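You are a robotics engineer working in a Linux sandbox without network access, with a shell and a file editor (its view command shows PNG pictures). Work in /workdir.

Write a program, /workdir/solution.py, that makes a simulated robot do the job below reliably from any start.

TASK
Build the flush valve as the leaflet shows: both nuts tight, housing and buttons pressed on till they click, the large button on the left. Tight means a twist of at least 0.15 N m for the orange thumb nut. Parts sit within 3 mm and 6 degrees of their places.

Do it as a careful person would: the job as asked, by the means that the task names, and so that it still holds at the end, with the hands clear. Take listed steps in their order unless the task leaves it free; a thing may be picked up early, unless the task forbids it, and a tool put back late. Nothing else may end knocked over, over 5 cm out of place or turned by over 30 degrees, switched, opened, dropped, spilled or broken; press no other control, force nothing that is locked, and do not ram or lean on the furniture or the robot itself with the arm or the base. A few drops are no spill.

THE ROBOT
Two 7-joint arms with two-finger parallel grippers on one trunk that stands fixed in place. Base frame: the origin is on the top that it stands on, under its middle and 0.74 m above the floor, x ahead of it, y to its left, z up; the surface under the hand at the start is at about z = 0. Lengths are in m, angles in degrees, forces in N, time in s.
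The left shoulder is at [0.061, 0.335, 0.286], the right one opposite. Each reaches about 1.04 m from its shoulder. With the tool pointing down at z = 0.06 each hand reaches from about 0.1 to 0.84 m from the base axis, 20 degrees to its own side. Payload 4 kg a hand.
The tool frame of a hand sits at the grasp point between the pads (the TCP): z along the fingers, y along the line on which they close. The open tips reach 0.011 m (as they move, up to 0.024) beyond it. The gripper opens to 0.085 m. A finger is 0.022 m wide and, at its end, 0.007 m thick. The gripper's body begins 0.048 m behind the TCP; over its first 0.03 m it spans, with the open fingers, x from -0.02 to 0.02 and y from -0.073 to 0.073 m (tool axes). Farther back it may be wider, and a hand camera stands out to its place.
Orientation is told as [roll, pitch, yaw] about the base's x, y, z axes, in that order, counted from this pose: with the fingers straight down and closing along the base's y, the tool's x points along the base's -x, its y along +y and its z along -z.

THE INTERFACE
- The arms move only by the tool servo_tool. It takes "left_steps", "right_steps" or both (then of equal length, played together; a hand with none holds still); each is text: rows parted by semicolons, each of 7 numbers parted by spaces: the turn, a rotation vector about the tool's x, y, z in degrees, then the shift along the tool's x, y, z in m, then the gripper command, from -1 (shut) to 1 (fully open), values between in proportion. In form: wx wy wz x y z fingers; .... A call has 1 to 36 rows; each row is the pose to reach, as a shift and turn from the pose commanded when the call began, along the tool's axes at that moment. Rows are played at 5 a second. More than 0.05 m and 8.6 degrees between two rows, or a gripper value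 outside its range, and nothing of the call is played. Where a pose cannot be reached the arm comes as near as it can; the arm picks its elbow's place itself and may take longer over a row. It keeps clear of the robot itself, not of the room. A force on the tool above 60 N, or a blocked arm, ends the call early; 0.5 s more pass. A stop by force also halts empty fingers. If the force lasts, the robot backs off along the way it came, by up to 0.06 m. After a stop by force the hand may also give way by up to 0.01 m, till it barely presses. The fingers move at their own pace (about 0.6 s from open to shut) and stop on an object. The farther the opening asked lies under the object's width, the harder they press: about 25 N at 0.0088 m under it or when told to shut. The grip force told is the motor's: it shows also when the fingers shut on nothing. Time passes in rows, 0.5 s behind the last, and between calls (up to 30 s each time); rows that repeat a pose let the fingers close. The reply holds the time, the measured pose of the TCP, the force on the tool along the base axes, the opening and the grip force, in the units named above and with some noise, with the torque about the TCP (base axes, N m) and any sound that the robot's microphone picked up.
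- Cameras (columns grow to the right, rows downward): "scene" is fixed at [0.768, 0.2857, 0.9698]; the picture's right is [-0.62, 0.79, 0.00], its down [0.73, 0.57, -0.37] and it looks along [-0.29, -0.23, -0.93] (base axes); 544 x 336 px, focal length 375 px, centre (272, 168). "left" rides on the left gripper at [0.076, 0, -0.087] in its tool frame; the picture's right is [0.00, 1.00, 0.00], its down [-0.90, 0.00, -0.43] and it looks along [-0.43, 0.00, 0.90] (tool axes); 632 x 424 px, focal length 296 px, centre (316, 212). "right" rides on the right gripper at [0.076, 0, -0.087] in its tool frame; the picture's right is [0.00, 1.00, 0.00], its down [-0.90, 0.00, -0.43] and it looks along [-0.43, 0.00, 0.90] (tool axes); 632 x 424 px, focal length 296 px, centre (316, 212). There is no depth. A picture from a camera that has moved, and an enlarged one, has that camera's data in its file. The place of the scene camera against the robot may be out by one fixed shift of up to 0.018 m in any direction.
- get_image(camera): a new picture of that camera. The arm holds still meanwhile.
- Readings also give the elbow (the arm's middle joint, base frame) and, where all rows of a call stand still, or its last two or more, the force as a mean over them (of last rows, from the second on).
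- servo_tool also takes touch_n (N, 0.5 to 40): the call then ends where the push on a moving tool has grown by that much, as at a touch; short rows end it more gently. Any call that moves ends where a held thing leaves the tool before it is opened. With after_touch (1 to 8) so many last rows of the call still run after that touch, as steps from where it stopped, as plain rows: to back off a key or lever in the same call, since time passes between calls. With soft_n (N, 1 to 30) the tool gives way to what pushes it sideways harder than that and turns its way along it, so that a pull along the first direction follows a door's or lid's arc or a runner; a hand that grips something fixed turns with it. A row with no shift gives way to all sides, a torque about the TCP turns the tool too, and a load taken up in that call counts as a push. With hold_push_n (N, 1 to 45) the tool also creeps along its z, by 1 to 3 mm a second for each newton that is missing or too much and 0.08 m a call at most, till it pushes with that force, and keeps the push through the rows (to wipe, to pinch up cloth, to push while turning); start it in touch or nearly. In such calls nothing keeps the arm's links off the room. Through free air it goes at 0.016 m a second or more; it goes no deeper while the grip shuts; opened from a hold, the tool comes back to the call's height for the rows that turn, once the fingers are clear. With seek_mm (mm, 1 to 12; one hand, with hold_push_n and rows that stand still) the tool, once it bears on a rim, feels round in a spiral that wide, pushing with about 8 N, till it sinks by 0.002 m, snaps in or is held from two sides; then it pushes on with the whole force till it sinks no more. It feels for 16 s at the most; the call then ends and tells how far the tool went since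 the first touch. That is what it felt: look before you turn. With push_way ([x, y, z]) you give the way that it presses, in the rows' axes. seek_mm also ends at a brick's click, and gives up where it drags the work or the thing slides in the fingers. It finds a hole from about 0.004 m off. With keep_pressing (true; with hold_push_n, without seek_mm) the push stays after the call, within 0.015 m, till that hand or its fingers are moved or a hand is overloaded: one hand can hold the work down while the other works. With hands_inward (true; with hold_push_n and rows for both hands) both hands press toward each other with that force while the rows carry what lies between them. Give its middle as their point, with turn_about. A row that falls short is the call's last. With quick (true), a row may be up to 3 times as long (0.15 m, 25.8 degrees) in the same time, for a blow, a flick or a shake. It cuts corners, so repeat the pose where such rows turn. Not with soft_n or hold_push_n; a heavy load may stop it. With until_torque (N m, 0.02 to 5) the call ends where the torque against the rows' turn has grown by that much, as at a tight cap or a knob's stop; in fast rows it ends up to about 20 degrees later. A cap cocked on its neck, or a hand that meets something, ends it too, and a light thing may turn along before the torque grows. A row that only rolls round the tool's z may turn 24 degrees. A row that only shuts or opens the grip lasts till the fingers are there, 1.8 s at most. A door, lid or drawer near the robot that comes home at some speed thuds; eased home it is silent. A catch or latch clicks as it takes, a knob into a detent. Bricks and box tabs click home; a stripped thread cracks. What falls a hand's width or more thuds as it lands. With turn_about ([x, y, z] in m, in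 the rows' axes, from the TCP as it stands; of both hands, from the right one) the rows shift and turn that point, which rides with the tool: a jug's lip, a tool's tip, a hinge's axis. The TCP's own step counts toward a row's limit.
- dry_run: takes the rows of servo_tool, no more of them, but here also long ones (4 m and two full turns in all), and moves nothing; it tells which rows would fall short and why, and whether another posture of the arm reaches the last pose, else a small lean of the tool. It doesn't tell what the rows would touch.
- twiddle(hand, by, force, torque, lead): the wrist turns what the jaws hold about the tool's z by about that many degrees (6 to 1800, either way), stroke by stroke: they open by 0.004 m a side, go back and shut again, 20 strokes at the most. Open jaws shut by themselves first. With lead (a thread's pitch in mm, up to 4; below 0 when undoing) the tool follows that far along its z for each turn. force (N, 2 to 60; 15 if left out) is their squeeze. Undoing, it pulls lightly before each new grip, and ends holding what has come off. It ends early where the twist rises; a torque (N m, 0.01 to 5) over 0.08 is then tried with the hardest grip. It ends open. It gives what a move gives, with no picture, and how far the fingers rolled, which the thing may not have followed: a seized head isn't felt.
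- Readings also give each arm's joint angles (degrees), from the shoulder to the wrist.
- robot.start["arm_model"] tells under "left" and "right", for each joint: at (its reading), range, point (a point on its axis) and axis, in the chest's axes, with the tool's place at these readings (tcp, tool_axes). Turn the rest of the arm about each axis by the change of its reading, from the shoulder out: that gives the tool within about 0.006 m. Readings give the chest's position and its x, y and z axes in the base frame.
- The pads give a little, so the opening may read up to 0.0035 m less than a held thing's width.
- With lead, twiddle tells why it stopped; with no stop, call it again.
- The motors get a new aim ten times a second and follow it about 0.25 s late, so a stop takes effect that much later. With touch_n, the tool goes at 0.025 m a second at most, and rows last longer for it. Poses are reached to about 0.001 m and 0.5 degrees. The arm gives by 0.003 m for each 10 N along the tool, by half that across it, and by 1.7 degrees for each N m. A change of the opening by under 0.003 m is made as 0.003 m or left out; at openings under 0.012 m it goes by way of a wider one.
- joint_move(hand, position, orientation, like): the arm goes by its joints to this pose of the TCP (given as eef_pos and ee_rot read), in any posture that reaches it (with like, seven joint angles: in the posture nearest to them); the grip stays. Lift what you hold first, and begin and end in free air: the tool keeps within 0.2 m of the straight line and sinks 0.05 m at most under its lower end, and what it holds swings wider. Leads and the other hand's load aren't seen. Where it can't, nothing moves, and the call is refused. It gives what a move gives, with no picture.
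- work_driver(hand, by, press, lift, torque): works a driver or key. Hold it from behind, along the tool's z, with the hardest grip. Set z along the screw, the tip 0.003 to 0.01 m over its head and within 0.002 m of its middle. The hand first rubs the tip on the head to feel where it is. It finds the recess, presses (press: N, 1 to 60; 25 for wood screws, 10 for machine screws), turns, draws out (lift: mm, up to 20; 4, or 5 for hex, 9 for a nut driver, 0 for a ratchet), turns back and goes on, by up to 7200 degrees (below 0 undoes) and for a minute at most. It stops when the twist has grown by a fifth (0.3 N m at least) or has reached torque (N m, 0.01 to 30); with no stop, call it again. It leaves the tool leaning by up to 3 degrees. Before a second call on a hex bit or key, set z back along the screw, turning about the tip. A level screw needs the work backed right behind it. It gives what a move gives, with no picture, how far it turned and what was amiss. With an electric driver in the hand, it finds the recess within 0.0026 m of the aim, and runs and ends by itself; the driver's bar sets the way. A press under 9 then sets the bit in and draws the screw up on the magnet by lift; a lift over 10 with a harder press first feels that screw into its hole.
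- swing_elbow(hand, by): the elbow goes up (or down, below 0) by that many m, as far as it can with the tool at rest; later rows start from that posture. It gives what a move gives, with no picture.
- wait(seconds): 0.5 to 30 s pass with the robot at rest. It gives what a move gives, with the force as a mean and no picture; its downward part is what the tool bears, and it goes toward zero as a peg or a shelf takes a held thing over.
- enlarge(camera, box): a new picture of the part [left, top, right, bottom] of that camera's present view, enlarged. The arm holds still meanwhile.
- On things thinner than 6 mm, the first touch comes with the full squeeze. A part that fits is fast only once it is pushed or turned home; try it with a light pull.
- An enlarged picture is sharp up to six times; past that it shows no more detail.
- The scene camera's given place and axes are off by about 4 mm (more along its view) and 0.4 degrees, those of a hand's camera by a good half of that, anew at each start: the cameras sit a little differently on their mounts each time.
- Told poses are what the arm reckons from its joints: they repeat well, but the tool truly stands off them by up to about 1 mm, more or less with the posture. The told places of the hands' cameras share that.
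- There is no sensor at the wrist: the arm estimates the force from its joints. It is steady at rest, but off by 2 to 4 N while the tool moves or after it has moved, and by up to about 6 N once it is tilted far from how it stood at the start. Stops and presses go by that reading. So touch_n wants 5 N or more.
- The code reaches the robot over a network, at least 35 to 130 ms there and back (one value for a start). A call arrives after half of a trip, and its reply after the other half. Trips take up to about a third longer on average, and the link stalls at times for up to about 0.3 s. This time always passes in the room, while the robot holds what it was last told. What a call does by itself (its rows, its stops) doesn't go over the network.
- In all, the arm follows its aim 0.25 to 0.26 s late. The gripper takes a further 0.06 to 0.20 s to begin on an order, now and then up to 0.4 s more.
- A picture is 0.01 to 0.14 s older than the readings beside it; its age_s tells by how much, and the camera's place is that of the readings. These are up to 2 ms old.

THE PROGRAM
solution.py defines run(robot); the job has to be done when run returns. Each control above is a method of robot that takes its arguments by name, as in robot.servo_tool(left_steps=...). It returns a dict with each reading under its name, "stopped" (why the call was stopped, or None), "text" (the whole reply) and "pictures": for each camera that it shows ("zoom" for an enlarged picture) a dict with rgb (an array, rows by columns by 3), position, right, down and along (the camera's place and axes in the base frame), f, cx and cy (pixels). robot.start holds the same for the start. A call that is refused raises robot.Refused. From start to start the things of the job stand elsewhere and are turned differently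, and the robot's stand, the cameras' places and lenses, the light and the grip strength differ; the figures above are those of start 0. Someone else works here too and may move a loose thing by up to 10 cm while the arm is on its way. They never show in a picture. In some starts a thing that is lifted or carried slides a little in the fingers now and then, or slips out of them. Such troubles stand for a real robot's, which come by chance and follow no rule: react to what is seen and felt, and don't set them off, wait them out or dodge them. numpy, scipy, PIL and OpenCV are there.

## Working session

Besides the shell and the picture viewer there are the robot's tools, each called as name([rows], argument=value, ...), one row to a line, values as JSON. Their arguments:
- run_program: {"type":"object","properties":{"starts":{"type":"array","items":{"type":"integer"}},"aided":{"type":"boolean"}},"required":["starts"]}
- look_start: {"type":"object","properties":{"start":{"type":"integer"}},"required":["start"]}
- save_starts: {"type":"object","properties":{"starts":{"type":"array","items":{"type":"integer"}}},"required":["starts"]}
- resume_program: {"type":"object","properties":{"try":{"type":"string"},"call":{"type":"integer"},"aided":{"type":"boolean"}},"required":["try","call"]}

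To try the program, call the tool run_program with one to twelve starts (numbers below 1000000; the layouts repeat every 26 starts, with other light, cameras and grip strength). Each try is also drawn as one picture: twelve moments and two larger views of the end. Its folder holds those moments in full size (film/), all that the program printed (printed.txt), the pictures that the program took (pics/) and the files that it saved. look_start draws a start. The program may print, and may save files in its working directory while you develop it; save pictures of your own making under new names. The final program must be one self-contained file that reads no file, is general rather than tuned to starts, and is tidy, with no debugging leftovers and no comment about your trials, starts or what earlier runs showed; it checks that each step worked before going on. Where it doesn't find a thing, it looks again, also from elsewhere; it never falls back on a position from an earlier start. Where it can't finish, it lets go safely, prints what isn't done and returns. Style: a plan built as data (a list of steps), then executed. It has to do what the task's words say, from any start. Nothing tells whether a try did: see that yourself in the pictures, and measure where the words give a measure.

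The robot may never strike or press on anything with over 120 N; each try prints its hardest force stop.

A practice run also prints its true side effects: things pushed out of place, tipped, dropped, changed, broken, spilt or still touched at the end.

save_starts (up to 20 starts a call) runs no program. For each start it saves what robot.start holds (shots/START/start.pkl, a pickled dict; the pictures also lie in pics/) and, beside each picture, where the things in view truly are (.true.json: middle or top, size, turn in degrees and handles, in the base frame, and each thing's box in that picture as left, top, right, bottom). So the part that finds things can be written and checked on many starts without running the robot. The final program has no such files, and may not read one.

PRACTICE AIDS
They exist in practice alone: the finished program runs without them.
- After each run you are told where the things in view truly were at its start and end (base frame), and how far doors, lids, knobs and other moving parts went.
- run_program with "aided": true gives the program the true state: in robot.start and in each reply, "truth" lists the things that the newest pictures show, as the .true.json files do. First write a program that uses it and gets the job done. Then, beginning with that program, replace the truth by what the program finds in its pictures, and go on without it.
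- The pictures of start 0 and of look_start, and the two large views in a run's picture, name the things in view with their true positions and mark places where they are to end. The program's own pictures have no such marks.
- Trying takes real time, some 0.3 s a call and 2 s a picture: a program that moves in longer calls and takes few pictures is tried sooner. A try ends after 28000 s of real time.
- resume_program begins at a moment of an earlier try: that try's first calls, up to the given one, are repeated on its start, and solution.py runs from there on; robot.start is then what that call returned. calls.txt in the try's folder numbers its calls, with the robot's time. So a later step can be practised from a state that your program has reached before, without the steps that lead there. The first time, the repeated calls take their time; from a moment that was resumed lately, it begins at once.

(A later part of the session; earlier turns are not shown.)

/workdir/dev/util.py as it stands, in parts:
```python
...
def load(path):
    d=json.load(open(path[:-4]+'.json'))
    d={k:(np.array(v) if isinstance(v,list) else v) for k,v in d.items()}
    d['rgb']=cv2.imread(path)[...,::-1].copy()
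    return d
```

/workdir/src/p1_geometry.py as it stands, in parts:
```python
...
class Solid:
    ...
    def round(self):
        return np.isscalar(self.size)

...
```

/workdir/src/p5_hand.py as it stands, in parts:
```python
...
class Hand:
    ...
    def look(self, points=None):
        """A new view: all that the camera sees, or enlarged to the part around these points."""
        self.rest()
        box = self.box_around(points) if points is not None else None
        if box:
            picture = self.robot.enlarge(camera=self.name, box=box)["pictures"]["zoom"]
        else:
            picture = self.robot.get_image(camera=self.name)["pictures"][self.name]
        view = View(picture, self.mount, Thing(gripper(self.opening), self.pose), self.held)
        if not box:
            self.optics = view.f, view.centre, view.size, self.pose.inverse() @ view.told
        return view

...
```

run_program(starts=[110,111,112,113,114,115,116,117,118,119,120,121])

```text
start 110: the program ran to its end; ended at 1673 s after 860 calls; force stops 0; side effects: none; picture: runs/038_start110/film.png
truly, at the start (base frame, m): red valve seal middle [0.545, -0.18, 0.022], turned 90.0 degrees; grey overflow tube middle [0.375, -0.18, 0.085], turned 90.0 degrees; large blue float middle [0.46, -0.18, 0.025], turned 90.0 degrees; small green float middle [0.55, 0.105, 0.022], turned 90.0 degrees; yellow guide bridge middle [0.505, -0.297, 0.022], turned 180.0 degrees; black top bridge middle [0.505, 0.24, 0.03], turned 180.0 degrees; white spacer sleeve middle [0.375, -0.26, 0.04], turned 90.0 degrees; white spacer sleeve middle [0.375, -0.325, 0.04], turned 90.0 degrees; orange thumb nut middle [0.475, 0.1, 0.018], turned 90.0 degrees; orange thumb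 nut middle [0.475, 0.162, 0.018], turned 90.0 degrees; white button housing middle [0.38, 0.115, 0.024], turned 90.0 degrees; large chrome button middle [0.375, 0.193, 0.021], turned 90.0 degrees; small chrome button middle [0.375, 0.251, 0.021], turned 90.0 degrees; valve seat middle [0.46, -0.035, 0.099], turned 90.0 degrees; flush valve kit board middle [0.46, -0.035, 0.012], turned 90.0 degrees; valve leaflet middle [0.174, 0.035, 0.133], turned 90.0 degrees
truly, at the end (base frame, m): red valve seal middle [0.459, -0.035, 0.054], turned 31.0 degrees; grey overflow tube middle [0.461, -0.035, 0.114], turned 135.0 degrees; large blue float middle [0.462, -0.035, 0.076], turned 90.0 degrees; small green float middle [0.461, -0.036, 0.118], turned 74.0 degrees; yellow guide bridge middle [0.461, -0.034, 0.102], turned 90.0 degrees; black top bridge middle [0.461, -0.035, 0.178], turned -90.0 degrees; white spacer sleeve middle [0.46, -0.09, 0.136], turned 30.0 degrees; white spacer sleeve middle [0.46, 0.022, 0.136], turned 30.0 degrees; orange thumb nut middle [0.46, 0.021, 0.182], turned -131.0 degrees; orange thumb nut middle [0.46, -0.091, 0.182], turned -82.0 degrees; white button housing middle [0.461, -0.035, 0.188], turned 90.0 degrees; large chrome button middle [0.213, 0.336, 0.011], turned 26.0 degrees; small chrome button middle [0.375, 0.251, 0.021], turned 90.0 degrees; orange towel middle [0.258, 0.419, 0.023], its own corners [[0.282, 0.464, 0.003], [0.149, 0.535, 0.011], [0.146, 0.469, 0.024], [0.395, 0.408, 0.003]], 26% lying open; teal work t-shirt middle [0.239, -0.494, 0.046], its own corners (two of the hem, then the upper outer ends) [[0.196, -0.592, 0.002], [0.214, -0.56, 0.001], [0.279, -0.59, 0.031], [0.264, -0.59, 0.004]], the middle of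 its top edge [0.261, -0.435, 0.079], 12% lying open; bathroom cleaner spray middle [0.387, -0.772, 0.25], turned -8.0 degrees
Trying again: the small float is not where it was.
Trying again: the part slipped out of the fingers.
Trying again: the large button has to be stood up first.
Trying again: the part slipped out of the fingers.
Stopped: the large button was not found. Not fitted: large button, small button.

start 111: the program ran to its end; ended at 1116 s after 620 calls; force stops 0; side effects: none; picture: runs/038_start111/film.png
truly, at the start (base frame, m): red valve seal middle [0.545, -0.18, 0.022], turned 90.0 degrees; grey overflow tube middle [0.375, -0.18, 0.085], turned 90.0 degrees; large blue float middle [0.46, -0.18, 0.025], turned 90.0 degrees; small green float middle [0.55, 0.105, 0.022], turned 90.0 degrees; yellow guide bridge middle [0.505, -0.297, 0.022], turned 180.0 degrees; black top bridge middle [0.505, 0.24, 0.03], turned 180.0 degrees; white spacer sleeve middle [0.375, -0.26, 0.04], turned 90.0 degrees; white spacer sleeve middle [0.375, -0.325, 0.04], turned 90.0 degrees; orange thumb nut middle [0.475, 0.1, 0.018], turned 90.0 degrees; orange thumb nut middle [0.475, 0.162, 0.018], turned 90.0 degrees; white button housing middle [0.38, 0.115, 0.024], turned 90.0 degrees; large chrome button middle [0.375, 0.193, 0.021], turned 90.0 degrees; small chrome button middle [0.375, 0.251, 0.021], turned 90.0 degrees; valve seat middle [0.46, -0.035, 0.099], turned 90.0 degrees; flush valve kit board middle [0.46, -0.035, 0.012], turned 90.0 degrees; valve leaflet middle [0.183, 0.013, 0.133], turned 94.0 degrees
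truly, at the end (base frame, m): red valve seal middle [0.46, -0.035, 0.054], turned 59.0 degrees; grey overflow tube middle [0.461, -0.036, 0.114], turned 135.0 degrees; large blue float middle [0.461, -0.036, 0.076], turned 91.0 degrees; small green float middle [0.46, -0.036, 0.118], turned 37.0 degrees; yellow guide bridge middle [0.46, -0.036, 0.102], turned 90.0 degrees; black top bridge middle [0.461, -0.036, 0.178], turned 90.0 degrees; white spacer sleeve middle [0.461, -0.091, 0.136], turned 150.0 degrees; white spacer sleeve middle [0.46, 0.021, 0.136], turned 150.0 degrees; orange thumb nut middle [0.46, 0.021, 0.182], turned -79.0 degrees; orange thumb nut middle [0.46, -0.091, 0.182], turned -88.0 degrees; white button housing middle [0.461, -0.036, 0.188], turned 90.0 degrees; large chrome button middle [0.461, -0.048, 0.206], turned 90.0 degrees; small chrome button middle [0.461, -0.019, 0.206], turned -180.0 degrees; orange towel middle [0.258, 0.419, 0.023], its own corners [[0.282, 0.464, 0.003], [0.149, 0.535, 0.011], [0.145, 0.469, 0.025], [0.395, 0.408, 0.003]], 26% lying open; teal work t-shirt middle [0.239, -0.494, 0.046], its own corners (two of the hem, then the upper outer ends) [[0.196, -0.592, 0.002], [0.214, -0.56, 0.001], [0.279, -0.59, 0.031], [0.264, -0.59, 0.004]], the middle of its top edge [0.261, -0.435, 0.079], 12% lying open; bathroom cleaner spray middle [0.387, -0.772, 0.25], turned -8.0 degrees
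Trying again: the thumb nut is not where it was.
The valve is built.

start 112: the program ran to its end; ended at 1049 s after 584 calls; force stops 0; side effects: none; picture: runs/038_start112/film.png
truly, at the start (base frame, m): red valve seal middle [0.545, -0.18, 0.022], turned 90.0 degrees; grey overflow tube middle [0.375, -0.18, 0.085], turned 90.0 degrees; large blue float middle [0.46, -0.18, 0.025], turned 90.0 degrees; small green float middle [0.55, 0.105, 0.022], turned 90.0 degrees; yellow guide bridge middle [0.505, -0.297, 0.022], turned 180.0 degrees; black top bridge middle [0.505, 0.24, 0.03], turned 180.0 degrees; white spacer sleeve middle [0.375, -0.26, 0.04], turned 90.0 degrees; white spacer sleeve middle [0.375, -0.325, 0.04], turned 90.0 degrees; orange thumb nut middle [0.475, 0.1, 0.018], turned 90.0 degrees; orange thumb nut middle [0.475, 0.162, 0.018], turned 90.0 degrees; white button housing middle [0.38, 0.115, 0.024], turned 90.0 degrees; large chrome button middle [0.375, 0.193, 0.021], turned 90.0 degrees; small chrome button middle [0.375, 0.251, 0.021], turned 90.0 degrees; valve seat middle [0.46, -0.035, 0.099], turned 90.0 degrees; flush valve kit board middle [0.46, -0.035, 0.012], turned 90.0 degrees; valve leaflet middle [0.189, -0.071, 0.133], turned 90.0 degrees
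truly, at the end (base frame, m): red valve seal middle [0.461, -0.035, 0.054], turned 120.0 degrees; grey overflow tube middle [0.46, -0.035, 0.114], turned 135.0 degrees; large blue float middle [0.46, -0.035, 0.076], turned 90.0 degrees; small green float middle [0.461, -0.036, 0.118], turned 38.0 degrees; yellow guide bridge middle [0.46, -0.035, 0.102], turned -90.0 degrees; black top bridge middle [0.46, -0.035, 0.178], turned 90.0 degrees; white spacer sleeve middle [0.461, -0.091, 0.136], turned 150.0 degrees; white spacer sleeve middle [0.46, 0.021, 0.136], turned 30.0 degrees; orange thumb nut middle [0.46, 0.021, 0.182], turned -131.0 degrees; orange thumb nut middle [0.46, -0.091, 0.182], turned -84.0 degrees; white button housing middle [0.46, -0.035, 0.188], turned 90.0 degrees; large chrome button middle [0.46, -0.047, 0.206], turned 90.0 degrees; small chrome button middle [0.46, -0.018, 0.206], turned -180.0 degrees; orange towel middle [0.258, 0.419, 0.023], its own corners [[0.282, 0.464, 0.003], [0.149, 0.535, 0.011], [0.145, 0.469, 0.025], [0.395, 0.408, 0.003]], 26% lying open; teal work t-shirt middle [0.239, -0.494, 0.046], its own corners (two of the hem, then the upper outer ends) [[0.196, -0.592, 0.002], [0.214, -0.56, 0.001], [0.279, -0.59, 0.031], [0.264, -0.59, 0.004]], the middle of its top edge [0.261, -0.435, 0.079], 12% lying open; bathroom cleaner spray middle [0.387, -0.772, 0.25], turned -8.0 degrees
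The valve is built.

start 113: the program ran to its end; ended at 1073 s after 580 calls; force stops 0; side effects: none; picture: runs/038_start113/film.png
truly, at the start (base frame, m): red valve seal middle [0.545, -0.08, 0.022], turned 90.0 degrees; grey overflow tube middle [0.375, -0.08, 0.085], turned 90.0 degrees; large blue float middle [0.46, -0.08, 0.025], turned 90.0 degrees; small green float middle [0.55, 0.205, 0.022], turned 90.0 degrees; yellow guide bridge middle [0.505, -0.197, 0.022], turned 180.0 degrees; black top bridge middle [0.505, 0.34, 0.03], turned 180.0 degrees; white spacer sleeve middle [0.375, -0.16, 0.04], turned 90.0 degrees; white spacer sleeve middle [0.375, -0.225, 0.04], turned 90.0 degrees; orange thumb nut middle [0.475, 0.2, 0.018], turned 90.0 degrees; orange thumb nut middle [0.475, 0.262, 0.018], turned 90.0 degrees; white button housing middle [0.38, 0.215, 0.024], turned 90.0 degrees; large chrome button middle [0.375, 0.293, 0.021], turned 90.0 degrees; small chrome button middle [0.375, 0.351, 0.021], turned 90.0 degrees; valve leaflet middle [0.172, 0.038, 0.133], turned 89.0 degrees; valve seat middle [0.46, 0.065, 0.099], turned 90.0 degrees; flush valve kit board middle [0.46, 0.065, 0.012], turned 90.0 degrees
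truly, at the end (base frame, m): red valve seal middle [0.459, 0.065, 0.054], turned 30.0 degrees; grey overflow tube middle [0.46, 0.065, 0.114], turned 45.0 degrees; large blue float middle [0.46, 0.065, 0.076], turned 90.0 degrees; small green float middle [0.46, 0.064, 0.118], turned 37.0 degrees; yellow guide bridge middle [0.459, 0.066, 0.102], turned -90.0 degrees; black top bridge middle [0.46, 0.065, 0.178], turned -90.0 degrees; white spacer sleeve middle [0.46, 0.01, 0.136], turned 30.0 degrees; orange thumb nut middle [0.46, 0.121, 0.182], turned -130.0 degrees; orange thumb nut middle [0.46, 0.009, 0.182], turned -81.0 degrees; white button housing middle [0.46, 0.065, 0.188], turned 90.0 degrees; large chrome button middle [0.46, 0.052, 0.206], turned 90.0 degrees; small chrome button middle [0.46, 0.081, 0.206], turned 0.0 degrees; bathroom cleaner spray middle [0.387, -0.672, 0.25], turned -8.0 degrees; sanitiser spray middle [0.258, -0.681, 0.25], turned -5.0 degrees; teal work t-shirt middle [0.239, -0.394, 0.046], its own corners (two of the hem, then the upper outer ends) [[0.196, -0.492, 0.002], [0.214, -0.46, 0.001], [0.279, -0.49, 0.031], [0.264, -0.49, 0.004]], the middle of its top edge [0.261, -0.335, 0.079], 12% lying open; floor cleaner spray middle [0.394, -0.767, 0.25], turned -5.0 degrees
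The valve is built.

start 114: the program ran to its end; ended at 1081 s after 576 calls; force stops 0; side effects: none; picture: runs/038_start114/film.png
truly, at the start (base frame, m): red valve seal middle [0.545, -0.13, 0.022], turned 90.0 degrees; grey overflow tube middle [0.375, -0.13, 0.085], turned 90.0 degrees; large blue float middle [0.46, -0.13, 0.025], turned 90.0 degrees; small green float middle [0.55, 0.155, 0.022], turned 90.0 degrees; yellow guide bridge middle [0.505, -0.247, 0.022], turned 180.0 degrees; black top bridge middle [0.505, 0.29, 0.03], turned 180.0 degrees; white spacer sleeve middle [0.375, -0.21, 0.04], turned 90.0 degrees; white spacer sleeve middle [0.375, -0.275, 0.04], turned 90.0 degrees; orange thumb nut middle [0.475, 0.15, 0.018], turned 90.0 degrees; orange thumb nut middle [0.475, 0.212, 0.018], turned 90.0 degrees; white button housing middle [0.38, 0.165, 0.024], turned 90.0 degrees; large chrome button middle [0.375, 0.243, 0.021], turned 90.0 degrees; small chrome button middle [0.375, 0.301, 0.021], turned 90.0 degrees; valve seat middle [0.46, 0.015, 0.099], turned 90.0 degrees; flush valve kit board middle [0.46, 0.015, 0.012], turned 90.0 degrees; valve leaflet middle [0.171, -0.02, 0.133], turned 87.0 degrees
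truly, at the end (base frame, m): red valve seal middle [0.46, 0.014, 0.054], turned 31.0 degrees; grey overflow tube middle [0.461, 0.015, 0.114], turned 45.0 degrees; large blue float middle [0.461, 0.015, 0.076], turned 91.0 degrees; small green float middle [0.46, 0.014, 0.118], turned 142.0 degrees; yellow guide bridge middle [0.46, 0.015, 0.102], turned -90.0 degrees; black top bridge middle [0.46, 0.014, 0.178], turned 91.0 degrees; white spacer sleeve middle [0.461, -0.041, 0.136], turned 30.0 degrees; orange thumb nut middle [0.46, 0.071, 0.182], turned -132.0 degrees; orange thumb nut middle [0.46, -0.041, 0.182], turned -85.0 degrees; white button housing middle [0.46, 0.014, 0.188], turned 91.0 degrees; large chrome button middle [0.461, 0.002, 0.206], turned 90.0 degrees; small chrome button middle [0.46, 0.031, 0.206], turned 7.0 degrees; bathroom cleaner spray middle [0.387, -0.722, 0.25], turned -8.0 degrees; teal work t-shirt middle [0.239, -0.444, 0.046], its own corners (two of the hem, then the upper outer ends) [[0.196, -0.542, 0.002], [0.214, -0.51, 0.001], [0.279, -0.54, 0.031], [0.264, -0.54, 0.004]], the middle of its top edge [0.261, -0.385, 0.079], 12% lying open; orange towel middle [0.258, 0.469, 0.023], its own corners [[0.282, 0.514, 0.003], [0.149, 0.585, 0.011], [0.145, 0.519, 0.025], [0.395, 0.458, 0.003]], 26% lying open; sanitiser spray middle [0.258, -0.731, 0.25], turned -5.0 degrees
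The valve is built.

start 115: the program ran to its end; ended at 1031 s after 574 calls; force stops 0; side effects: none; picture: runs/038_start115/film.png
truly, at the start (base frame, m): red valve seal middle [0.545, -0.18, 0.022], turned 90.0 degrees; grey overflow tube middle [0.375, -0.18, 0.085], turned 90.0 degrees; large blue float middle [0.46, -0.18, 0.025], turned 90.0 degrees; small green float middle [0.55, 0.105, 0.022], turned 90.0 degrees; yellow guide bridge middle [0.505, -0.297, 0.022], turned 180.0 degrees; black top bridge middle [0.505, 0.24, 0.03], turned 180.0 degrees; white spacer sleeve middle [0.375, -0.26, 0.04], turned 90.0 degrees; white spacer sleeve middle [0.375, -0.325, 0.04], turned 90.0 degrees; orange thumb nut middle [0.475, 0.1, 0.018], turned 90.0 degrees; orange thumb nut middle [0.475, 0.162, 0.018], turned 90.0 degrees; white button housing middle [0.38, 0.115, 0.024], turned 90.0 degrees; large chrome button middle [0.375, 0.193, 0.021], turned 90.0 degrees; small chrome button middle [0.375, 0.251, 0.021], turned 90.0 degrees; orange towel middle [0.258, 0.419, 0.023], its own corners [[0.282, 0.464, 0.003], [0.149, 0.535, 0.011], [0.145, 0.469, 0.025], [0.395, 0.408, 0.003]], 26% lying open; valve seat middle [0.46, -0.035, 0.099], turned 90.0 degrees; flush valve kit board middle [0.46, -0.035, 0.012], turned 90.0 degrees
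truly, at the end (base frame, m): red valve seal middle [0.459, -0.035, 0.054], turned 30.0 degrees; grey overflow tube middle [0.46, -0.035, 0.114], turned 134.0 degrees; large blue float middle [0.46, -0.035, 0.076], turned 89.0 degrees; small green float middle [0.46, -0.036, 0.118], turned 38.0 degrees; yellow guide bridge middle [0.46, -0.035, 0.102], turned 89.0 degrees; black top bridge middle [0.46, -0.036, 0.178], turned 90.0 degrees; white spacer sleeve middle [0.46, -0.091, 0.136], turned 150.0 degrees; white spacer sleeve middle [0.46, 0.021, 0.136], turned 150.0 degrees; orange thumb nut middle [0.46, 0.021, 0.182], turned -131.0 degrees; orange thumb nut middle [0.46, -0.091, 0.182], turned -84.0 degrees; white button housing middle [0.46, -0.036, 0.188], turned 90.0 degrees; large chrome button middle [0.46, -0.048, 0.206], turned 90.0 degrees; small chrome button middle [0.46, -0.019, 0.206], turned 180.0 degrees; orange towel middle [0.258, 0.419, 0.023], its own corners [[0.282, 0.464, 0.003], [0.149, 0.535, 0.011], [0.145, 0.469, 0.025], [0.395, 0.408, 0.003]], 26% lying open; teal work t-shirt middle [0.239, -0.494, 0.046], its own corners (two of the hem, then the upper outer ends) [[0.196, -0.592, 0.002], [0.214, -0.56, 0.001], [0.279, -0.59, 0.031], [0.264, -0.59, 0.004]], the middle of its top edge [0.261, -0.435, 0.079], 12% lying open; bathroom cleaner spray middle [0.387, -0.772, 0.25], turned -8.0 degrees
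The valve is built.

start 116: the program ran to its end; ended at 1082 s after 604 calls; force stops 0; side effects: none; picture: runs/038_start116/film.png
truly, at the start (base frame, m): red valve seal middle [0.545, -0.18, 0.022], turned 90.0 degrees; grey overflow tube middle [0.375, -0.18, 0.085], turned 90.0 degrees; large blue float middle [0.46, -0.18, 0.025], turned 90.0 degrees; small green float middle [0.55, 0.105, 0.022], turned 90.0 degrees; yellow guide bridge middle [0.505, -0.297, 0.022], turned 180.0 degrees; black top bridge middle [0.505, 0.24, 0.03], turned 180.0 degrees; white spacer sleeve middle [0.375, -0.26, 0.04], turned 90.0 degrees; white spacer sleeve middle [0.375, -0.325, 0.04], turned 90.0 degrees; orange thumb nut middle [0.475, 0.1, 0.018], turned 90.0 degrees; orange thumb nut middle [0.475, 0.162, 0.018], turned 90.0 degrees; white button housing middle [0.38, 0.115, 0.024], turned 90.0 degrees; large chrome button middle [0.375, 0.193, 0.021], turned 90.0 degrees; small chrome button middle [0.375, 0.251, 0.021], turned 90.0 degrees; valve seat middle [0.46, -0.035, 0.099], turned 90.0 degrees; flush valve kit board middle [0.46, -0.035, 0.012], turned 90.0 degrees; valve leaflet middle [0.185, -0.046, 0.133], turned 85.0 degrees
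truly, at the end (base frame, m): red valve seal middle [0.459, -0.035, 0.054], turned 60.0 degrees; grey overflow tube middle [0.46, -0.034, 0.114], turned 135.0 degrees; large blue float middle [0.46, -0.034, 0.076], turned 90.0 degrees; small green float middle [0.46, -0.034, 0.118], turned 38.0 degrees; yellow guide bridge middle [0.46, -0.035, 0.102], turned -90.0 degrees; black top bridge middle [0.46, -0.035, 0.178], turned 90.0 degrees; white spacer sleeve middle [0.461, -0.091, 0.136], turned 149.0 degrees; white spacer sleeve middle [0.46, 0.021, 0.136], turned 150.0 degrees; orange thumb nut middle [0.46, 0.021, 0.182], turned -131.0 degrees; orange thumb nut middle [0.46, -0.091, 0.182], turned -8.0 degrees; white button housing middle [0.46, -0.035, 0.188], turned 90.0 degrees; large chrome button middle [0.46, -0.048, 0.206], turned 90.0 degrees; small chrome button middle [0.46, -0.019, 0.206], turned 0.0 degrees; orange towel middle [0.258, 0.419, 0.023], its own corners [[0.282, 0.464, 0.003], [0.149, 0.535, 0.011], [0.145, 0.469, 0.025], [0.395, 0.408, 0.003]], 26% lying open; teal work t-shirt middle [0.239, -0.494, 0.046], its own corners (two of the hem, then the upper outer ends) [[0.196, -0.592, 0.002], [0.214, -0.56, 0.001], [0.279, -0.59, 0.031], [0.264, -0.59, 0.004]], the middle of its top edge [0.261, -0.435, 0.079], 12% lying open; bathroom cleaner spray middle [0.387, -0.772, 0.25], turned -8.0 degrees
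Trying again: the thumb nut is not where it was.
The valve is built.

start 117: the program ran to its end; ended at 1065 s after 577 calls; force stops 0; side effects: none; picture: runs/038_start117/film.png
truly, at the start (base frame, m): red valve seal middle [0.545, -0.18, 0.022], turned 90.0 degrees; grey overflow tube middle [0.375, -0.18, 0.085], turned 90.0 degrees; large blue float middle [0.46, -0.18, 0.025], turned 90.0 degrees; small green float middle [0.55, 0.105, 0.022], turned 90.0 degrees; yellow guide bridge middle [0.505, -0.297, 0.022], turned 180.0 degrees; black top bridge middle [0.505, 0.24, 0.03], turned 180.0 degrees; white spacer sleeve middle [0.375, -0.26, 0.04], turned 90.0 degrees; white spacer sleeve middle [0.375, -0.325, 0.04], turned 90.0 degrees; orange thumb nut middle [0.475, 0.1, 0.018], turned 90.0 degrees; orange thumb nut middle [0.475, 0.162, 0.018], turned 90.0 degrees; white button housing middle [0.38, 0.115, 0.024], turned 90.0 degrees; large chrome button middle [0.375, 0.193, 0.021], turned 90.0 degrees; small chrome button middle [0.375, 0.251, 0.021], turned 90.0 degrees; valve seat middle [0.46, -0.035, 0.099], turned 90.0 degrees; orange towel middle [0.258, 0.419, 0.023], its own corners [[0.282, 0.464, 0.003], [0.149, 0.535, 0.011], [0.145, 0.469, 0.025], [0.395, 0.408, 0.003]], 26% lying open; valve leaflet middle [0.188, -0.055, 0.133], turned 89.0 degrees
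truly, at the end (base frame, m): red valve seal middle [0.459, -0.035, 0.054], turned 31.0 degrees; grey overflow tube middle [0.461, -0.035, 0.114], turned 45.0 degrees; large blue float middle [0.46, -0.036, 0.076], turned 89.0 degrees; small green float middle [0.461, -0.036, 0.118], turned 143.0 degrees; yellow guide bridge middle [0.461, -0.035, 0.102], turned -90.0 degrees; black top bridge middle [0.461, -0.035, 0.178], turned 90.0 degrees; white spacer sleeve middle [0.461, -0.091, 0.136], turned 150.0 degrees; white spacer sleeve middle [0.461, 0.021, 0.136], turned 38.0 degrees; orange thumb nut middle [0.46, 0.021, 0.182], turned -132.0 degrees; orange thumb nut middle [0.46, -0.091, 0.182], turned -86.0 degrees; white button housing middle [0.461, -0.035, 0.188], turned 90.0 degrees; large chrome button middle [0.461, -0.047, 0.206], turned 90.0 degrees; small chrome button middle [0.461, -0.018, 0.206], turned -180.0 degrees; orange towel middle [0.258, 0.419, 0.023], its own corners [[0.282, 0.464, 0.003], [0.149, 0.535, 0.011], [0.145, 0.469, 0.025], [0.395, 0.408, 0.003]], 26% lying open; teal work t-shirt middle [0.239, -0.494, 0.046], its own corners (two of the hem, then the upper outer ends) [[0.196, -0.592, 0.002], [0.214, -0.56, 0.001], [0.279, -0.59, 0.031], [0.264, -0.59, 0.004]], the middle of its top edge [0.261, -0.435, 0.079], 12% lying open; bathroom cleaner spray middle [0.387, -0.772, 0.25], turned -8.0 degrees
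The valve is built.

start 118: the program ran to its end; ended at 1140 s after 617 calls; force stops 0; side effects: none; picture: runs/038_start118/film.png
truly, at the start (base frame, m): red valve seal middle [0.545, -0.18, 0.022], turned 90.0 degrees; grey overflow tube middle [0.375, -0.18, 0.085], turned 90.0 degrees; large blue float middle [0.46, -0.18, 0.025], turned 90.0 degrees; small green float middle [0.55, 0.105, 0.022], turned 90.0 degrees; yellow guide bridge middle [0.505, -0.297, 0.022], turned 180.0 degrees; black top bridge middle [0.505, 0.24, 0.03], turned 180.0 degrees; white spacer sleeve middle [0.375, -0.26, 0.04], turned 90.0 degrees; white spacer sleeve middle [0.375, -0.325, 0.04], turned 90.0 degrees; orange thumb nut middle [0.475, 0.1, 0.018], turned 90.0 degrees; orange thumb nut middle [0.475, 0.162, 0.018], turned 90.0 degrees; white button housing middle [0.38, 0.115, 0.024], turned 90.0 degrees; large chrome button middle [0.375, 0.193, 0.021], turned 90.0 degrees; small chrome button middle [0.375, 0.251, 0.021], turned 90.0 degrees; valve seat middle [0.46, -0.035, 0.099], turned 90.0 degrees; flush valve kit board middle [0.46, -0.035, 0.012], turned 90.0 degrees; valve leaflet middle [0.179, 0.054, 0.133], turned 87.0 degrees
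truly, at the end (base frame, m): red valve seal middle [0.461, -0.035, 0.054], turned 148.0 degrees; grey overflow tube middle [0.461, -0.035, 0.114], turned 39.0 degrees; large blue float middle [0.461, -0.035, 0.076], turned 92.0 degrees; small green float middle [0.46, -0.035, 0.118], turned 142.0 degrees; yellow guide bridge middle [0.46, -0.035, 0.102], turned 91.0 degrees; black top bridge middle [0.46, -0.036, 0.178], turned 90.0 degrees; white spacer sleeve middle [0.46, -0.091, 0.136], turned 150.0 degrees; white spacer sleeve middle [0.46, 0.021, 0.136], turned 150.0 degrees; orange thumb nut middle [0.46, 0.021, 0.182], turned -132.0 degrees; orange thumb nut middle [0.46, -0.091, 0.182], turned -83.0 degrees; white button housing middle [0.46, -0.036, 0.188], turned 90.0 degrees; large chrome button middle [0.46, -0.048, 0.206], turned 90.0 degrees; small chrome button middle [0.46, -0.019, 0.206], turned -173.0 degrees; orange towel middle [0.258, 0.419, 0.023], its own corners [[0.282, 0.464, 0.003], [0.149, 0.535, 0.011], [0.145, 0.469, 0.025], [0.395, 0.408, 0.003]], 26% lying open; teal work t-shirt middle [0.239, -0.494, 0.046], its own corners (two of the hem, then the upper outer ends) [[0.196, -0.592, 0.002], [0.214, -0.56, 0.001], [0.279, -0.59, 0.031], [0.264, -0.59, 0.004]], the middle of its top edge [0.261, -0.435, 0.079], 12% lying open; bathroom cleaner spray middle [0.387, -0.772, 0.25], turned -8.0 degrees
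Trying again: the thumb nut is not where it was.
The valve is built.

start 119: the program ran to its end; ended at 1294 s after 703 calls; force stops 0; side effects: none; picture: runs/038_start119/film.png
truly, at the start (base frame, m): red valve seal middle [0.545, -0.18, 0.022], turned 90.0 degrees; grey overflow tube middle [0.375, -0.18, 0.085], turned 90.0 degrees; large blue float middle [0.46, -0.18, 0.025], turned 90.0 degrees; small green float middle [0.55, 0.105, 0.022], turned 90.0 degrees; yellow guide bridge middle [0.505, -0.297, 0.022], turned 180.0 degrees; black top bridge middle [0.505, 0.24, 0.03], turned 180.0 degrees; white spacer sleeve middle [0.375, -0.26, 0.04], turned 90.0 degrees; white spacer sleeve middle [0.375, -0.325, 0.04], turned 90.0 degrees; orange thumb nut middle [0.475, 0.1, 0.018], turned 90.0 degrees; orange thumb nut middle [0.475, 0.162, 0.018], turned 90.0 degrees; white button housing middle [0.38, 0.115, 0.024], turned 90.0 degrees; large chrome button middle [0.375, 0.193, 0.021], turned 90.0 degrees; small chrome button middle [0.375, 0.251, 0.021], turned 90.0 degrees; valve seat middle [0.46, -0.035, 0.099], turned 90.0 degrees; valve leaflet middle [0.197, 0.003, 0.133], turned 87.0 degrees; flush valve kit board middle [0.46, -0.035, 0.012], turned 90.0 degrees
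truly, at the end (base frame, m): red valve seal middle [0.459, -0.036, 0.054], turned 64.0 degrees; grey overflow tube middle [0.46, -0.036, 0.114], turned 124.0 degrees; large blue float middle [0.46, -0.036, 0.076], turned 86.0 degrees; small green float middle [0.461, -0.036, 0.118], turned 143.0 degrees; yellow guide bridge middle [0.461, -0.035, 0.102], turned 90.0 degrees; black top bridge middle [0.461, -0.035, 0.178], turned 90.0 degrees; white spacer sleeve middle [0.46, -0.091, 0.136], turned 30.0 degrees; white spacer sleeve middle [0.46, 0.021, 0.136], turned 161.0 degrees; orange thumb nut middle [0.46, 0.021, 0.182], turned -101.0 degrees; orange thumb nut middle [0.46, -0.091, 0.182], turned -135.0 degrees; white button housing middle [0.461, -0.035, 0.188], turned 90.0 degrees; large chrome button middle [0.461, -0.047, 0.206], turned 75.0 degrees; small chrome button middle [0.461, -0.018, 0.206], turned 158.0 degrees; orange towel middle [0.258, 0.419, 0.023], its own corners [[0.282, 0.464, 0.003], [0.149, 0.535, 0.011], [0.145, 0.469, 0.025], [0.395, 0.408, 0.003]], 26% lying open; teal work t-shirt middle [0.239, -0.494, 0.046], its own corners (two of the hem, then the upper outer ends) [[0.196, -0.592, 0.002], [0.214, -0.56, 0.001], [0.279, -0.59, 0.031], [0.264, -0.59, 0.004]], the middle of its top edge [0.261, -0.435, 0.079], 12% lying open; bathroom cleaner spray middle [0.387, -0.772, 0.25], turned -8.0 degrees
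Trying again: the part slipped out of the fingers.
Trying again: the part slipped out of the fingers.
Trying again: the thumb nut has to be stood up first.
Trying again: the thumb nut is not where it was.
The valve is built.

start 120: the program ran to its end; ended at 1095 s after 588 calls; force stops 0; side effects: none; picture: runs/038_start120/film.png
truly, at the start (base frame, m): red valve seal middle [0.545, -0.08, 0.022], turned 90.0 degrees; grey overflow tube middle [0.375, -0.08, 0.085], turned 90.0 degrees; large blue float middle [0.46, -0.08, 0.025], turned 90.0 degrees; small green float middle [0.55, 0.205, 0.022], turned 90.0 degrees; yellow guide bridge middle [0.505, -0.197, 0.022], turned 180.0 degrees; black top bridge middle [0.505, 0.34, 0.03], turned 180.0 degrees; white spacer sleeve middle [0.375, -0.16, 0.04], turned 90.0 degrees; white spacer sleeve middle [0.375, -0.225, 0.04], turned 90.0 degrees; orange thumb nut middle [0.475, 0.2, 0.018], turned 90.0 degrees; orange thumb nut middle [0.475, 0.262, 0.018], turned 90.0 degrees; white button housing middle [0.38, 0.215, 0.024], turned 90.0 degrees; large chrome button middle [0.375, 0.293, 0.021], turned 90.0 degrees; small chrome button middle [0.375, 0.351, 0.021], turned 90.0 degrees; valve leaflet middle [0.18, 0.009, 0.133], turned 85.0 degrees; valve seat middle [0.46, 0.065, 0.099], turned 90.0 degrees; flush valve kit board middle [0.46, 0.065, 0.012], turned 90.0 degrees
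truly, at the end (base frame, m): red valve seal middle [0.46, 0.065, 0.054], turned 60.0 degrees; grey overflow tube middle [0.46, 0.064, 0.114], turned 135.0 degrees; large blue float middle [0.46, 0.064, 0.076], turned 87.0 degrees; small green float middle [0.46, 0.064, 0.118], turned 39.0 degrees; yellow guide bridge middle [0.46, 0.066, 0.102], turned -90.0 degrees; black top bridge middle [0.459, 0.064, 0.178], turned 90.0 degrees; white spacer sleeve middle [0.46, 0.008, 0.136], turned 150.0 degrees; orange thumb nut middle [0.46, 0.121, 0.182], turned -131.0 degrees; orange thumb nut middle [0.46, 0.009, 0.182], turned -87.0 degrees; white button housing middle [0.459, 0.064, 0.188], turned 90.0 degrees; large chrome button middle [0.46, 0.052, 0.206], turned 90.0 degrees; small chrome button middle [0.459, 0.081, 0.206], turned 1.0 degrees; bathroom cleaner spray middle [0.387, -0.672, 0.25], turned -8.0 degrees; sanitiser spray middle [0.258, -0.681, 0.25], turned -5.0 degrees; teal work t-shirt middle [0.239, -0.394, 0.046], its own corners (two of the hem, then the upper outer ends) [[0.196, -0.492, 0.002], [0.214, -0.46, 0.001], [0.279, -0.49, 0.031], [0.264, -0.49, 0.004]], the middle of its top edge [0.261, -0.335, 0.079], 12% lying open; floor cleaner spray middle [0.394, -0.767, 0.25], turned -5.0 degrees
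The valve is built.

start 121: the program ran to its end; ended at 1086 s after 576 calls; force stops 0; side effects: none; picture: runs/038_start121/film.png
truly, at the start (base frame, m): red valve seal middle [0.545, -0.18, 0.022], turned 90.0 degrees; grey overflow tube middle [0.375, -0.18, 0.085], turned 90.0 degrees; large blue float middle [0.46, -0.18, 0.025], turned 90.0 degrees; small green float middle [0.55, 0.105, 0.022], turned 90.0 degrees; yellow guide bridge middle [0.505, -0.297, 0.022], turned 180.0 degrees; black top bridge middle [0.505, 0.24, 0.03], turned -180.0 degrees; white spacer sleeve middle [0.375, -0.26, 0.04], turned 90.0 degrees; white spacer sleeve middle [0.375, -0.325, 0.04], turned 90.0 degrees; orange thumb nut middle [0.475, 0.1, 0.018], turned 90.0 degrees; orange thumb nut middle [0.475, 0.162, 0.018], turned 90.0 degrees; white button housing middle [0.38, 0.115, 0.024], turned 90.0 degrees; large chrome button middle [0.375, 0.193, 0.021], turned 90.0 degrees; small chrome button middle [0.375, 0.251, 0.021], turned 90.0 degrees; valve seat middle [0.46, -0.035, 0.099], turned 90.0 degrees; flush valve kit board middle [0.46, -0.035, 0.012], turned 90.0 degrees; valve leaflet middle [0.179, -0.006, 0.133], turned 96.0 degrees
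truly, at the end (base frame, m): red valve seal middle [0.459, -0.034, 0.054], turned 30.0 degrees; grey overflow tube middle [0.461, -0.034, 0.114], turned 50.0 degrees; large blue float middle [0.462, -0.034, 0.076], turned 91.0 degrees; small green float middle [0.461, -0.035, 0.118], turned 143.0 degrees; yellow guide bridge middle [0.46, -0.035, 0.102], turned 90.0 degrees; black top bridge middle [0.46, -0.035, 0.178], turned -90.0 degrees; white spacer sleeve middle [0.461, -0.091, 0.136], turned 30.0 degrees; white spacer sleeve middle [0.46, 0.021, 0.136], turned 150.0 degrees; orange thumb nut middle [0.46, 0.021, 0.182], turned -130.0 degrees; orange thumb nut middle [0.46, -0.091, 0.182], turned -86.0 degrees; white button housing middle [0.46, -0.035, 0.188], turned 90.0 degrees; large chrome button middle [0.46, -0.048, 0.206], turned 90.0 degrees; small chrome button middle [0.46, -0.019, 0.206], turned -180.0 degrees; orange towel middle [0.258, 0.42, 0.023], its own corners [[0.282, 0.464, 0.003], [0.149, 0.535, 0.011], [0.145, 0.469, 0.025], [0.395, 0.408, 0.003]], 26% lying open; teal work t-shirt middle [0.239, -0.494, 0.046], its own corners (two of the hem, then the upper outer ends) [[0.196, -0.592, 0.002], [0.215, -0.56, 0.001], [0.279, -0.59, 0.031], [0.264, -0.59, 0.004]], the middle of its top edge [0.261, -0.435, 0.079], 12% lying open; bathroom cleaner spray middle [0.387, -0.772, 0.25], turned -8.0 degrees
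The valve is built.
```

View /workdir/runs/038_start110/film.png

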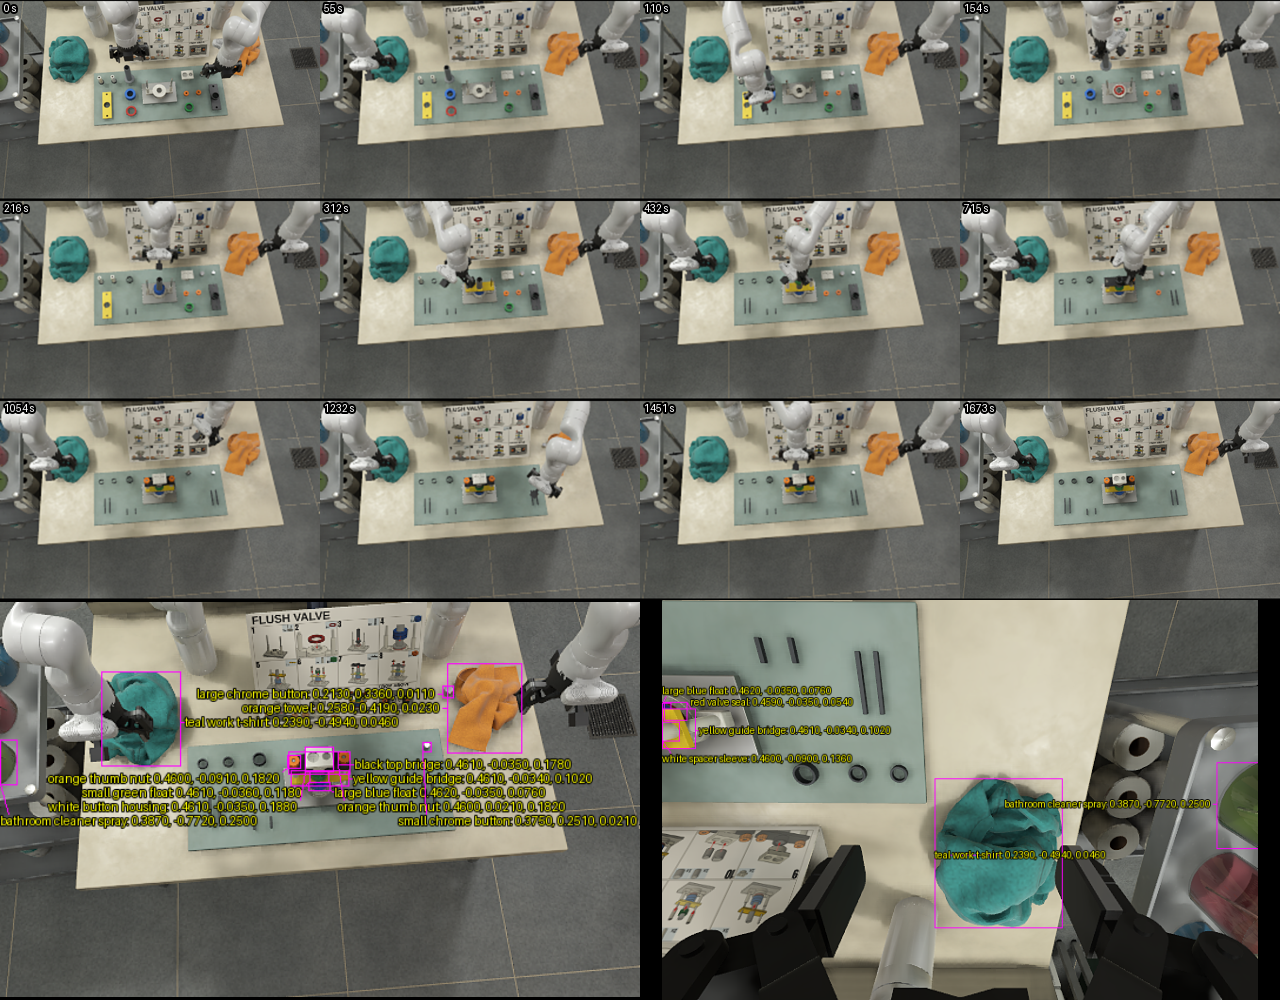

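View /workdir/runs/038_start119/film.png

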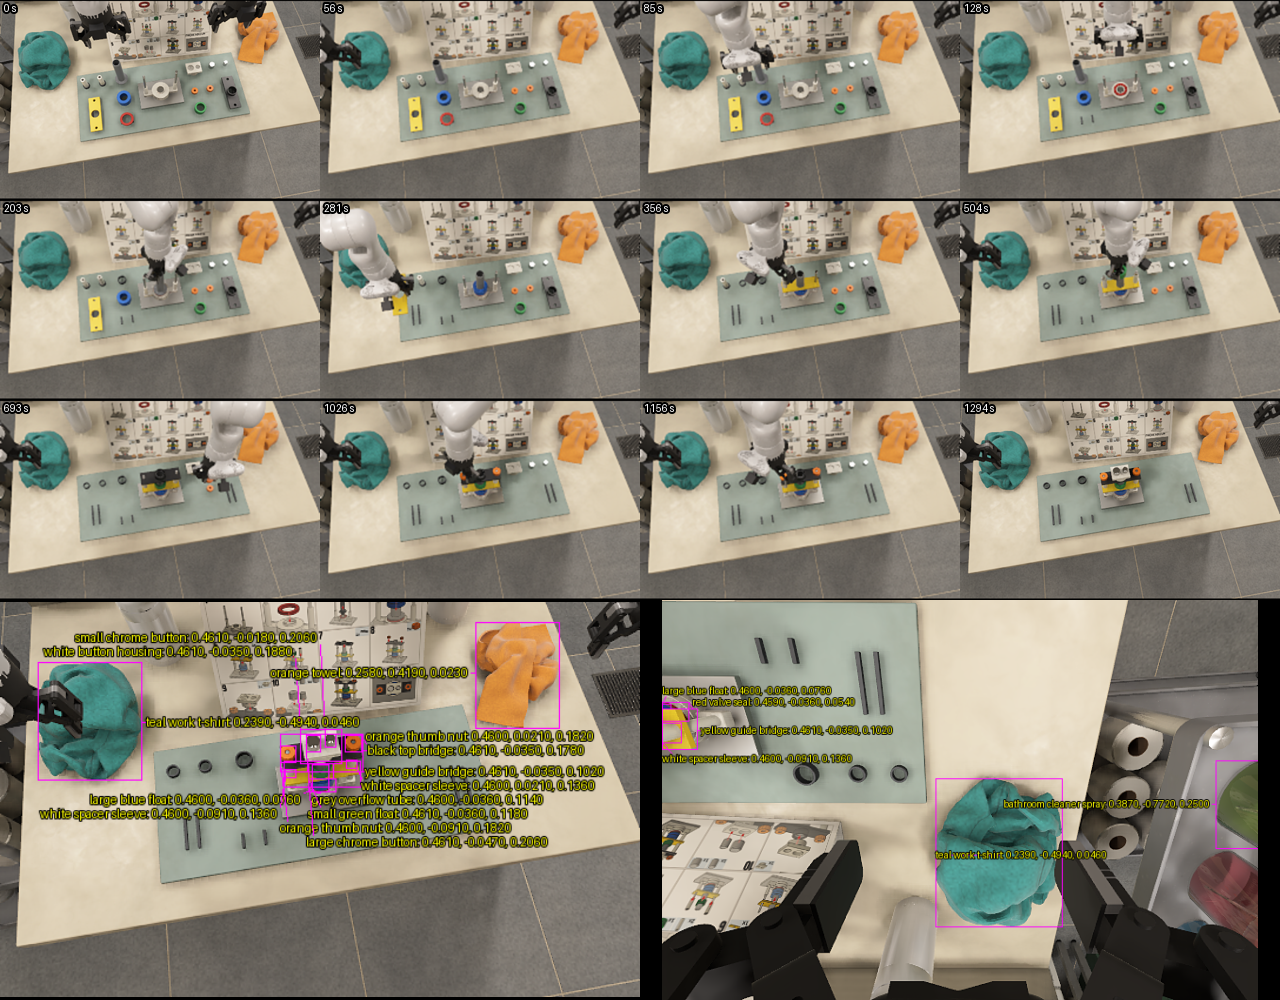

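```bash
cd /workdir && cp solution.py dev/solution_038_11of12.py && cp -r src dev/src_v2e && ls runs/038_start110 && head -5 runs/038_start110/calls.txt | cut -c1-300 && ls runs/038_start110/pics | wc -l && cat runs/038_start110/printed.txt
```

```text
calls.txt
film
film.png
pics
printed.txt
solution.py
1 5.1 s servo_tool
2 6.0 s servo_tool
3 7.6 s swing_elbow
4 12.6 s servo_tool
5 13.5 s servo_tool
456
Trying again: the small float is not where it was.
Trying again: the part slipped out of the fingers.
Trying again: the large button has to be stood up first.
Trying again: the part slipped out of the fingers.
Stopped: the large button was not found. Not fitted: large button, small button.
```

```bash
cd /workdir && awk '$2>1020 && $2<1240' runs/038_start110/calls.txt | tr '\n' ';' | sed 's/servo_tool/S/g; s/get_image/IMG/g; s/enlarge/ZOOM/g' | cut -c1-3000; echo; python3 - <<'E'
import json,glob
for f in sorted(glob.glob('runs/038_start110/pics/*.json'))[140:185]:
    d=json.load(open(f)); print(f.split('/')[-1], [round(1000*x) for x in d['position']], [round(x,2) for x in d['along']], round(d['f']), d.get('time'))
E
```

```text
538 1021.8 s S;539 1022.5 s S;540 1022.6 s IMG;541 1025.0 s S;542 1025.7 s S;543 1025.8 s IMG;544 1028.2 s S;545 1028.9 s S;546 1029.0 s IMG;547 1037.1 s S;548 1037.9 s S;549 1038.0 s ZOOM;550 1039.8 s S;551 1040.5 s S;552 1040.6 s ZOOM;553 1042.5 s S;554 1043.2 s S;555 1043.3 s ZOOM;556 1054.0 s S;557 1054.7 s S;558 1054.8 s ZOOM;559 1057.0 s S;560 1059.0 s S;561 1059.8 s S;562 1059.8 s ZOOM;563 1060.7 s S;564 1062.3 s S;565 1063.0 s S;566 1063.1 s ZOOM;567 1064.4 s S;568 1066.6 s S;569 1067.3 s S;570 1067.4 s ZOOM;571 1071.0 s S;572 1073.2 s S;573 1074.4 s S;574 1076.5 s S;575 1077.3 s S;576 1077.3 s IMG;577 1079.7 s S;578 1080.5 s S;579 1080.5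 s IMG;580 1082.9 s S;581 1083.6 s S;582 1083.7 s IMG;583 1091.1 s S;584 1091.9 s S;585 1091.9 s ZOOM;586 1093.7 s S;587 1094.5 s S;588 1094.5 s ZOOM;589 1096.3 s S;590 1097.1 s S;591 1097.1 s ZOOM;592 1106.4 s swing_elbow;593 1108.5 s S;594 1109.2 s S;595 1109.3 s ZOOM;596 1111.0 s S;597 1111.8 s S;598 1111.9 s ZOOM;599 1113.6 s S;600 1114.4 s S;601 1114.5 s ZOOM;602 1122.5 s S;603 1123.3 s S;604 1123.3 s ZOOM;605 1125.1 s S;606 1125.9 s S;607 1126.0 s ZOOM;608 1127.8 s S;609 1128.5 s S;610 1128.6 s ZOOM;611 1149.5 s S;612 1150.3 s S;613 1150.3 s ZOOM;614 1151.9 s S;615 1152.6 s S;616 1152.7 s ZOOM;617 1154.5 s S;618 1155.2 s S;619 1155.3 s ZOOM;620 1166.9 s S;621 1167.7 s S;622 1167.8 s ZOOM;623 1169.5 s S;624 1170.3 s S;625 1170.3 s ZOOM;626 1172.1 s S;627 1172.9 s S;628 1172.9 s ZOOM;629 1181.9 s S;630 1182.7 s S;631 1182.7 s ZOOM;632 1184.5 s S;633 1185.3 s S;634 1185.3 s ZOOM;635 1187.1 s S;636 1187.8 s S;637 1187.9 s ZOOM;638 1202.0 s S;639 1202.8 s S;640 1202.8 s IMG;641 1205.2 s S;642 1206.1 s S;643 1206.2 s IMG;644 1208.5 s S;645 1209.3 s S;646 1209.3 s IMG;647 1218.2 s S;648 1219.0 s S;649 1219.0 s ZOOM;650 1220.8 s S;651 1221.5 s S;652 1221.6 s ZOOM;653 1223.4 s S;654 1224.1 s S;655 1224.2 s ZOOM;656 1232.2 s swing_elbow;657 1233.8 s S;658 1234.6 s S;659 1234.7 s ZOOM;660 1236.3 s S;661 1237.1 s S;662 1237.1 s ZOOM;663 1238.9 s S;664 1239.7 s S;665 1239.7 s ZOOM;

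639_zoom.json [522, 70, 352] [-0.42, -0.11, -0.9] 986 None
643_zoom.json [472, 302, 351] [-0.37, -0.22, -0.9] 986 None
647_zoom.json [397, 245, 353] [-0.42, 0.06, -0.91] 986 None
650_zoom.json [455, 169, 352] [-0.3, 0.31, -0.9] 982 None
653_zoom.json [430, 250, 351] [-0.31, 0.3, -0.9] 986 None
656_zoom.json [371, 326, 352] [-0.42, 0.06, -0.9] 982 None
659_zoom.json [448, 382, 352] [-0.37, -0.21, -0.9] 982 None
662_zoom.json [568, 64, 353] [-0.42, -0.11, -0.9] 989 None
665_zoom.json [475, 51, 353] [-0.26, -0.34, -0.9] 986 None
668_zoom.json [462, 145, 352] [0.0, -0.43, -0.9] 989 None
671_zoom.json [568, 297, 352] [-0.38, -0.22, -0.9] 986 None
675_zoom.json [492, 239, 352] [-0.43, 0.06, -0.9] 989 None
678_zoom.json [550, 163, 352] [-0.31, 0.31, -0.9] 986 None
681_zoom.json [566, 42, 353] [-0.43, 0.0, -0.9] 986 None
684_zoom.json [473, 55, 352] [-0.34, -0.26, -0.9] 986 None
687_zoom.json [486, 149, 352] [-0.11, -0.42, -0.9] 982 None
690_left.json [441, 118, 378] [-0.21, 0.37, -0.9] 296 None
693_left.json [410, 204, 377] [-0.43, -0.0, -0.9] 296 None
696_left.json [442, 290, 377] [-0.22, -0.37, -0.9] 296 None
699_zoom.json [626, 289, 352] [-0.37, -0.21, -0.9] 982 None
702_zoom.json [550, 232, 352] [-0.42, 0.06, -0.9] 982 None
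705_zoom.json [609, 157, 352] [-0.31, 0.31, -0.9] 989 None
710_zoom.json [580, -39, 353] [-0.3, 0.3, -0.9] 989 None
713_zoom.json [522, 35, 352] [-0.43, 0.05, -0.9] 989 None
716_zoom.json [597, 92, 352] [-0.37, -0.21, -0.9] 986 None
719_left.json [610, 118, 377] [-0.21, 0.37, -0.9] 296 None
722_left.json [581, 204, 377] [-0.43, 0.0, -0.9] 296 None
725_left.json [611, 291, 377] [-0.22, -0.37, -0.9] 296 None
728_zoom.json [504, 433, 353] [-0.37, -0.21, -0.9] 989 None
731_zoom.json [429, 374, 352] [-0.43, 0.06, -0.9] 982 None
734_zoom.json [487, 300, 352] [-0.3, 0.31, -0.9] 989 None
738_zoom.json [667, 204, 353] [-0.3, 0.31, -0.9] 989 None
741_zoom.json [609, 280, 352] [-0.42, 0.05, -0.9] 989 None
744_zoom.json [684, 336, 352] [-0.37, -0.21, -0.9] 989 None
747_zoom.json [561, 79, 353] [-0.37, -0.21, -0.9] 989 None
750_zoom.json [485, 21, 352] [-0.42, 0.06, -0.9] 986 None
753_zoom.json [543, -54, 352] [-0.31, 0.31, -0.9] 982 None
756_zoom.json [552, -106, 352] [-0.31, 0.3, -0.9] 986 None
759_zoom.json [493, -31, 352] [-0.42, 0.05, -0.9] 989 None
762_zoom.json [570, 25, 352] [-0.38, -0.22, -0.9] 989 None
765_left.json [440, -122, 377] [-0.21, 0.37, -0.9] 296 None
769_left.json [410, -36, 377] [-0.43, 0.0, -0.9] 296 None
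772_left.json [439, 51, 377] [-0.22, -0.38, -0.9] 296 None
776_zoom.json [472, -196, 353] [-0.37, -0.21, -0.91] 989 None
779_zoom.json [397, -253, 352] [-0.42, 0.06, -0.9] 986 None
```

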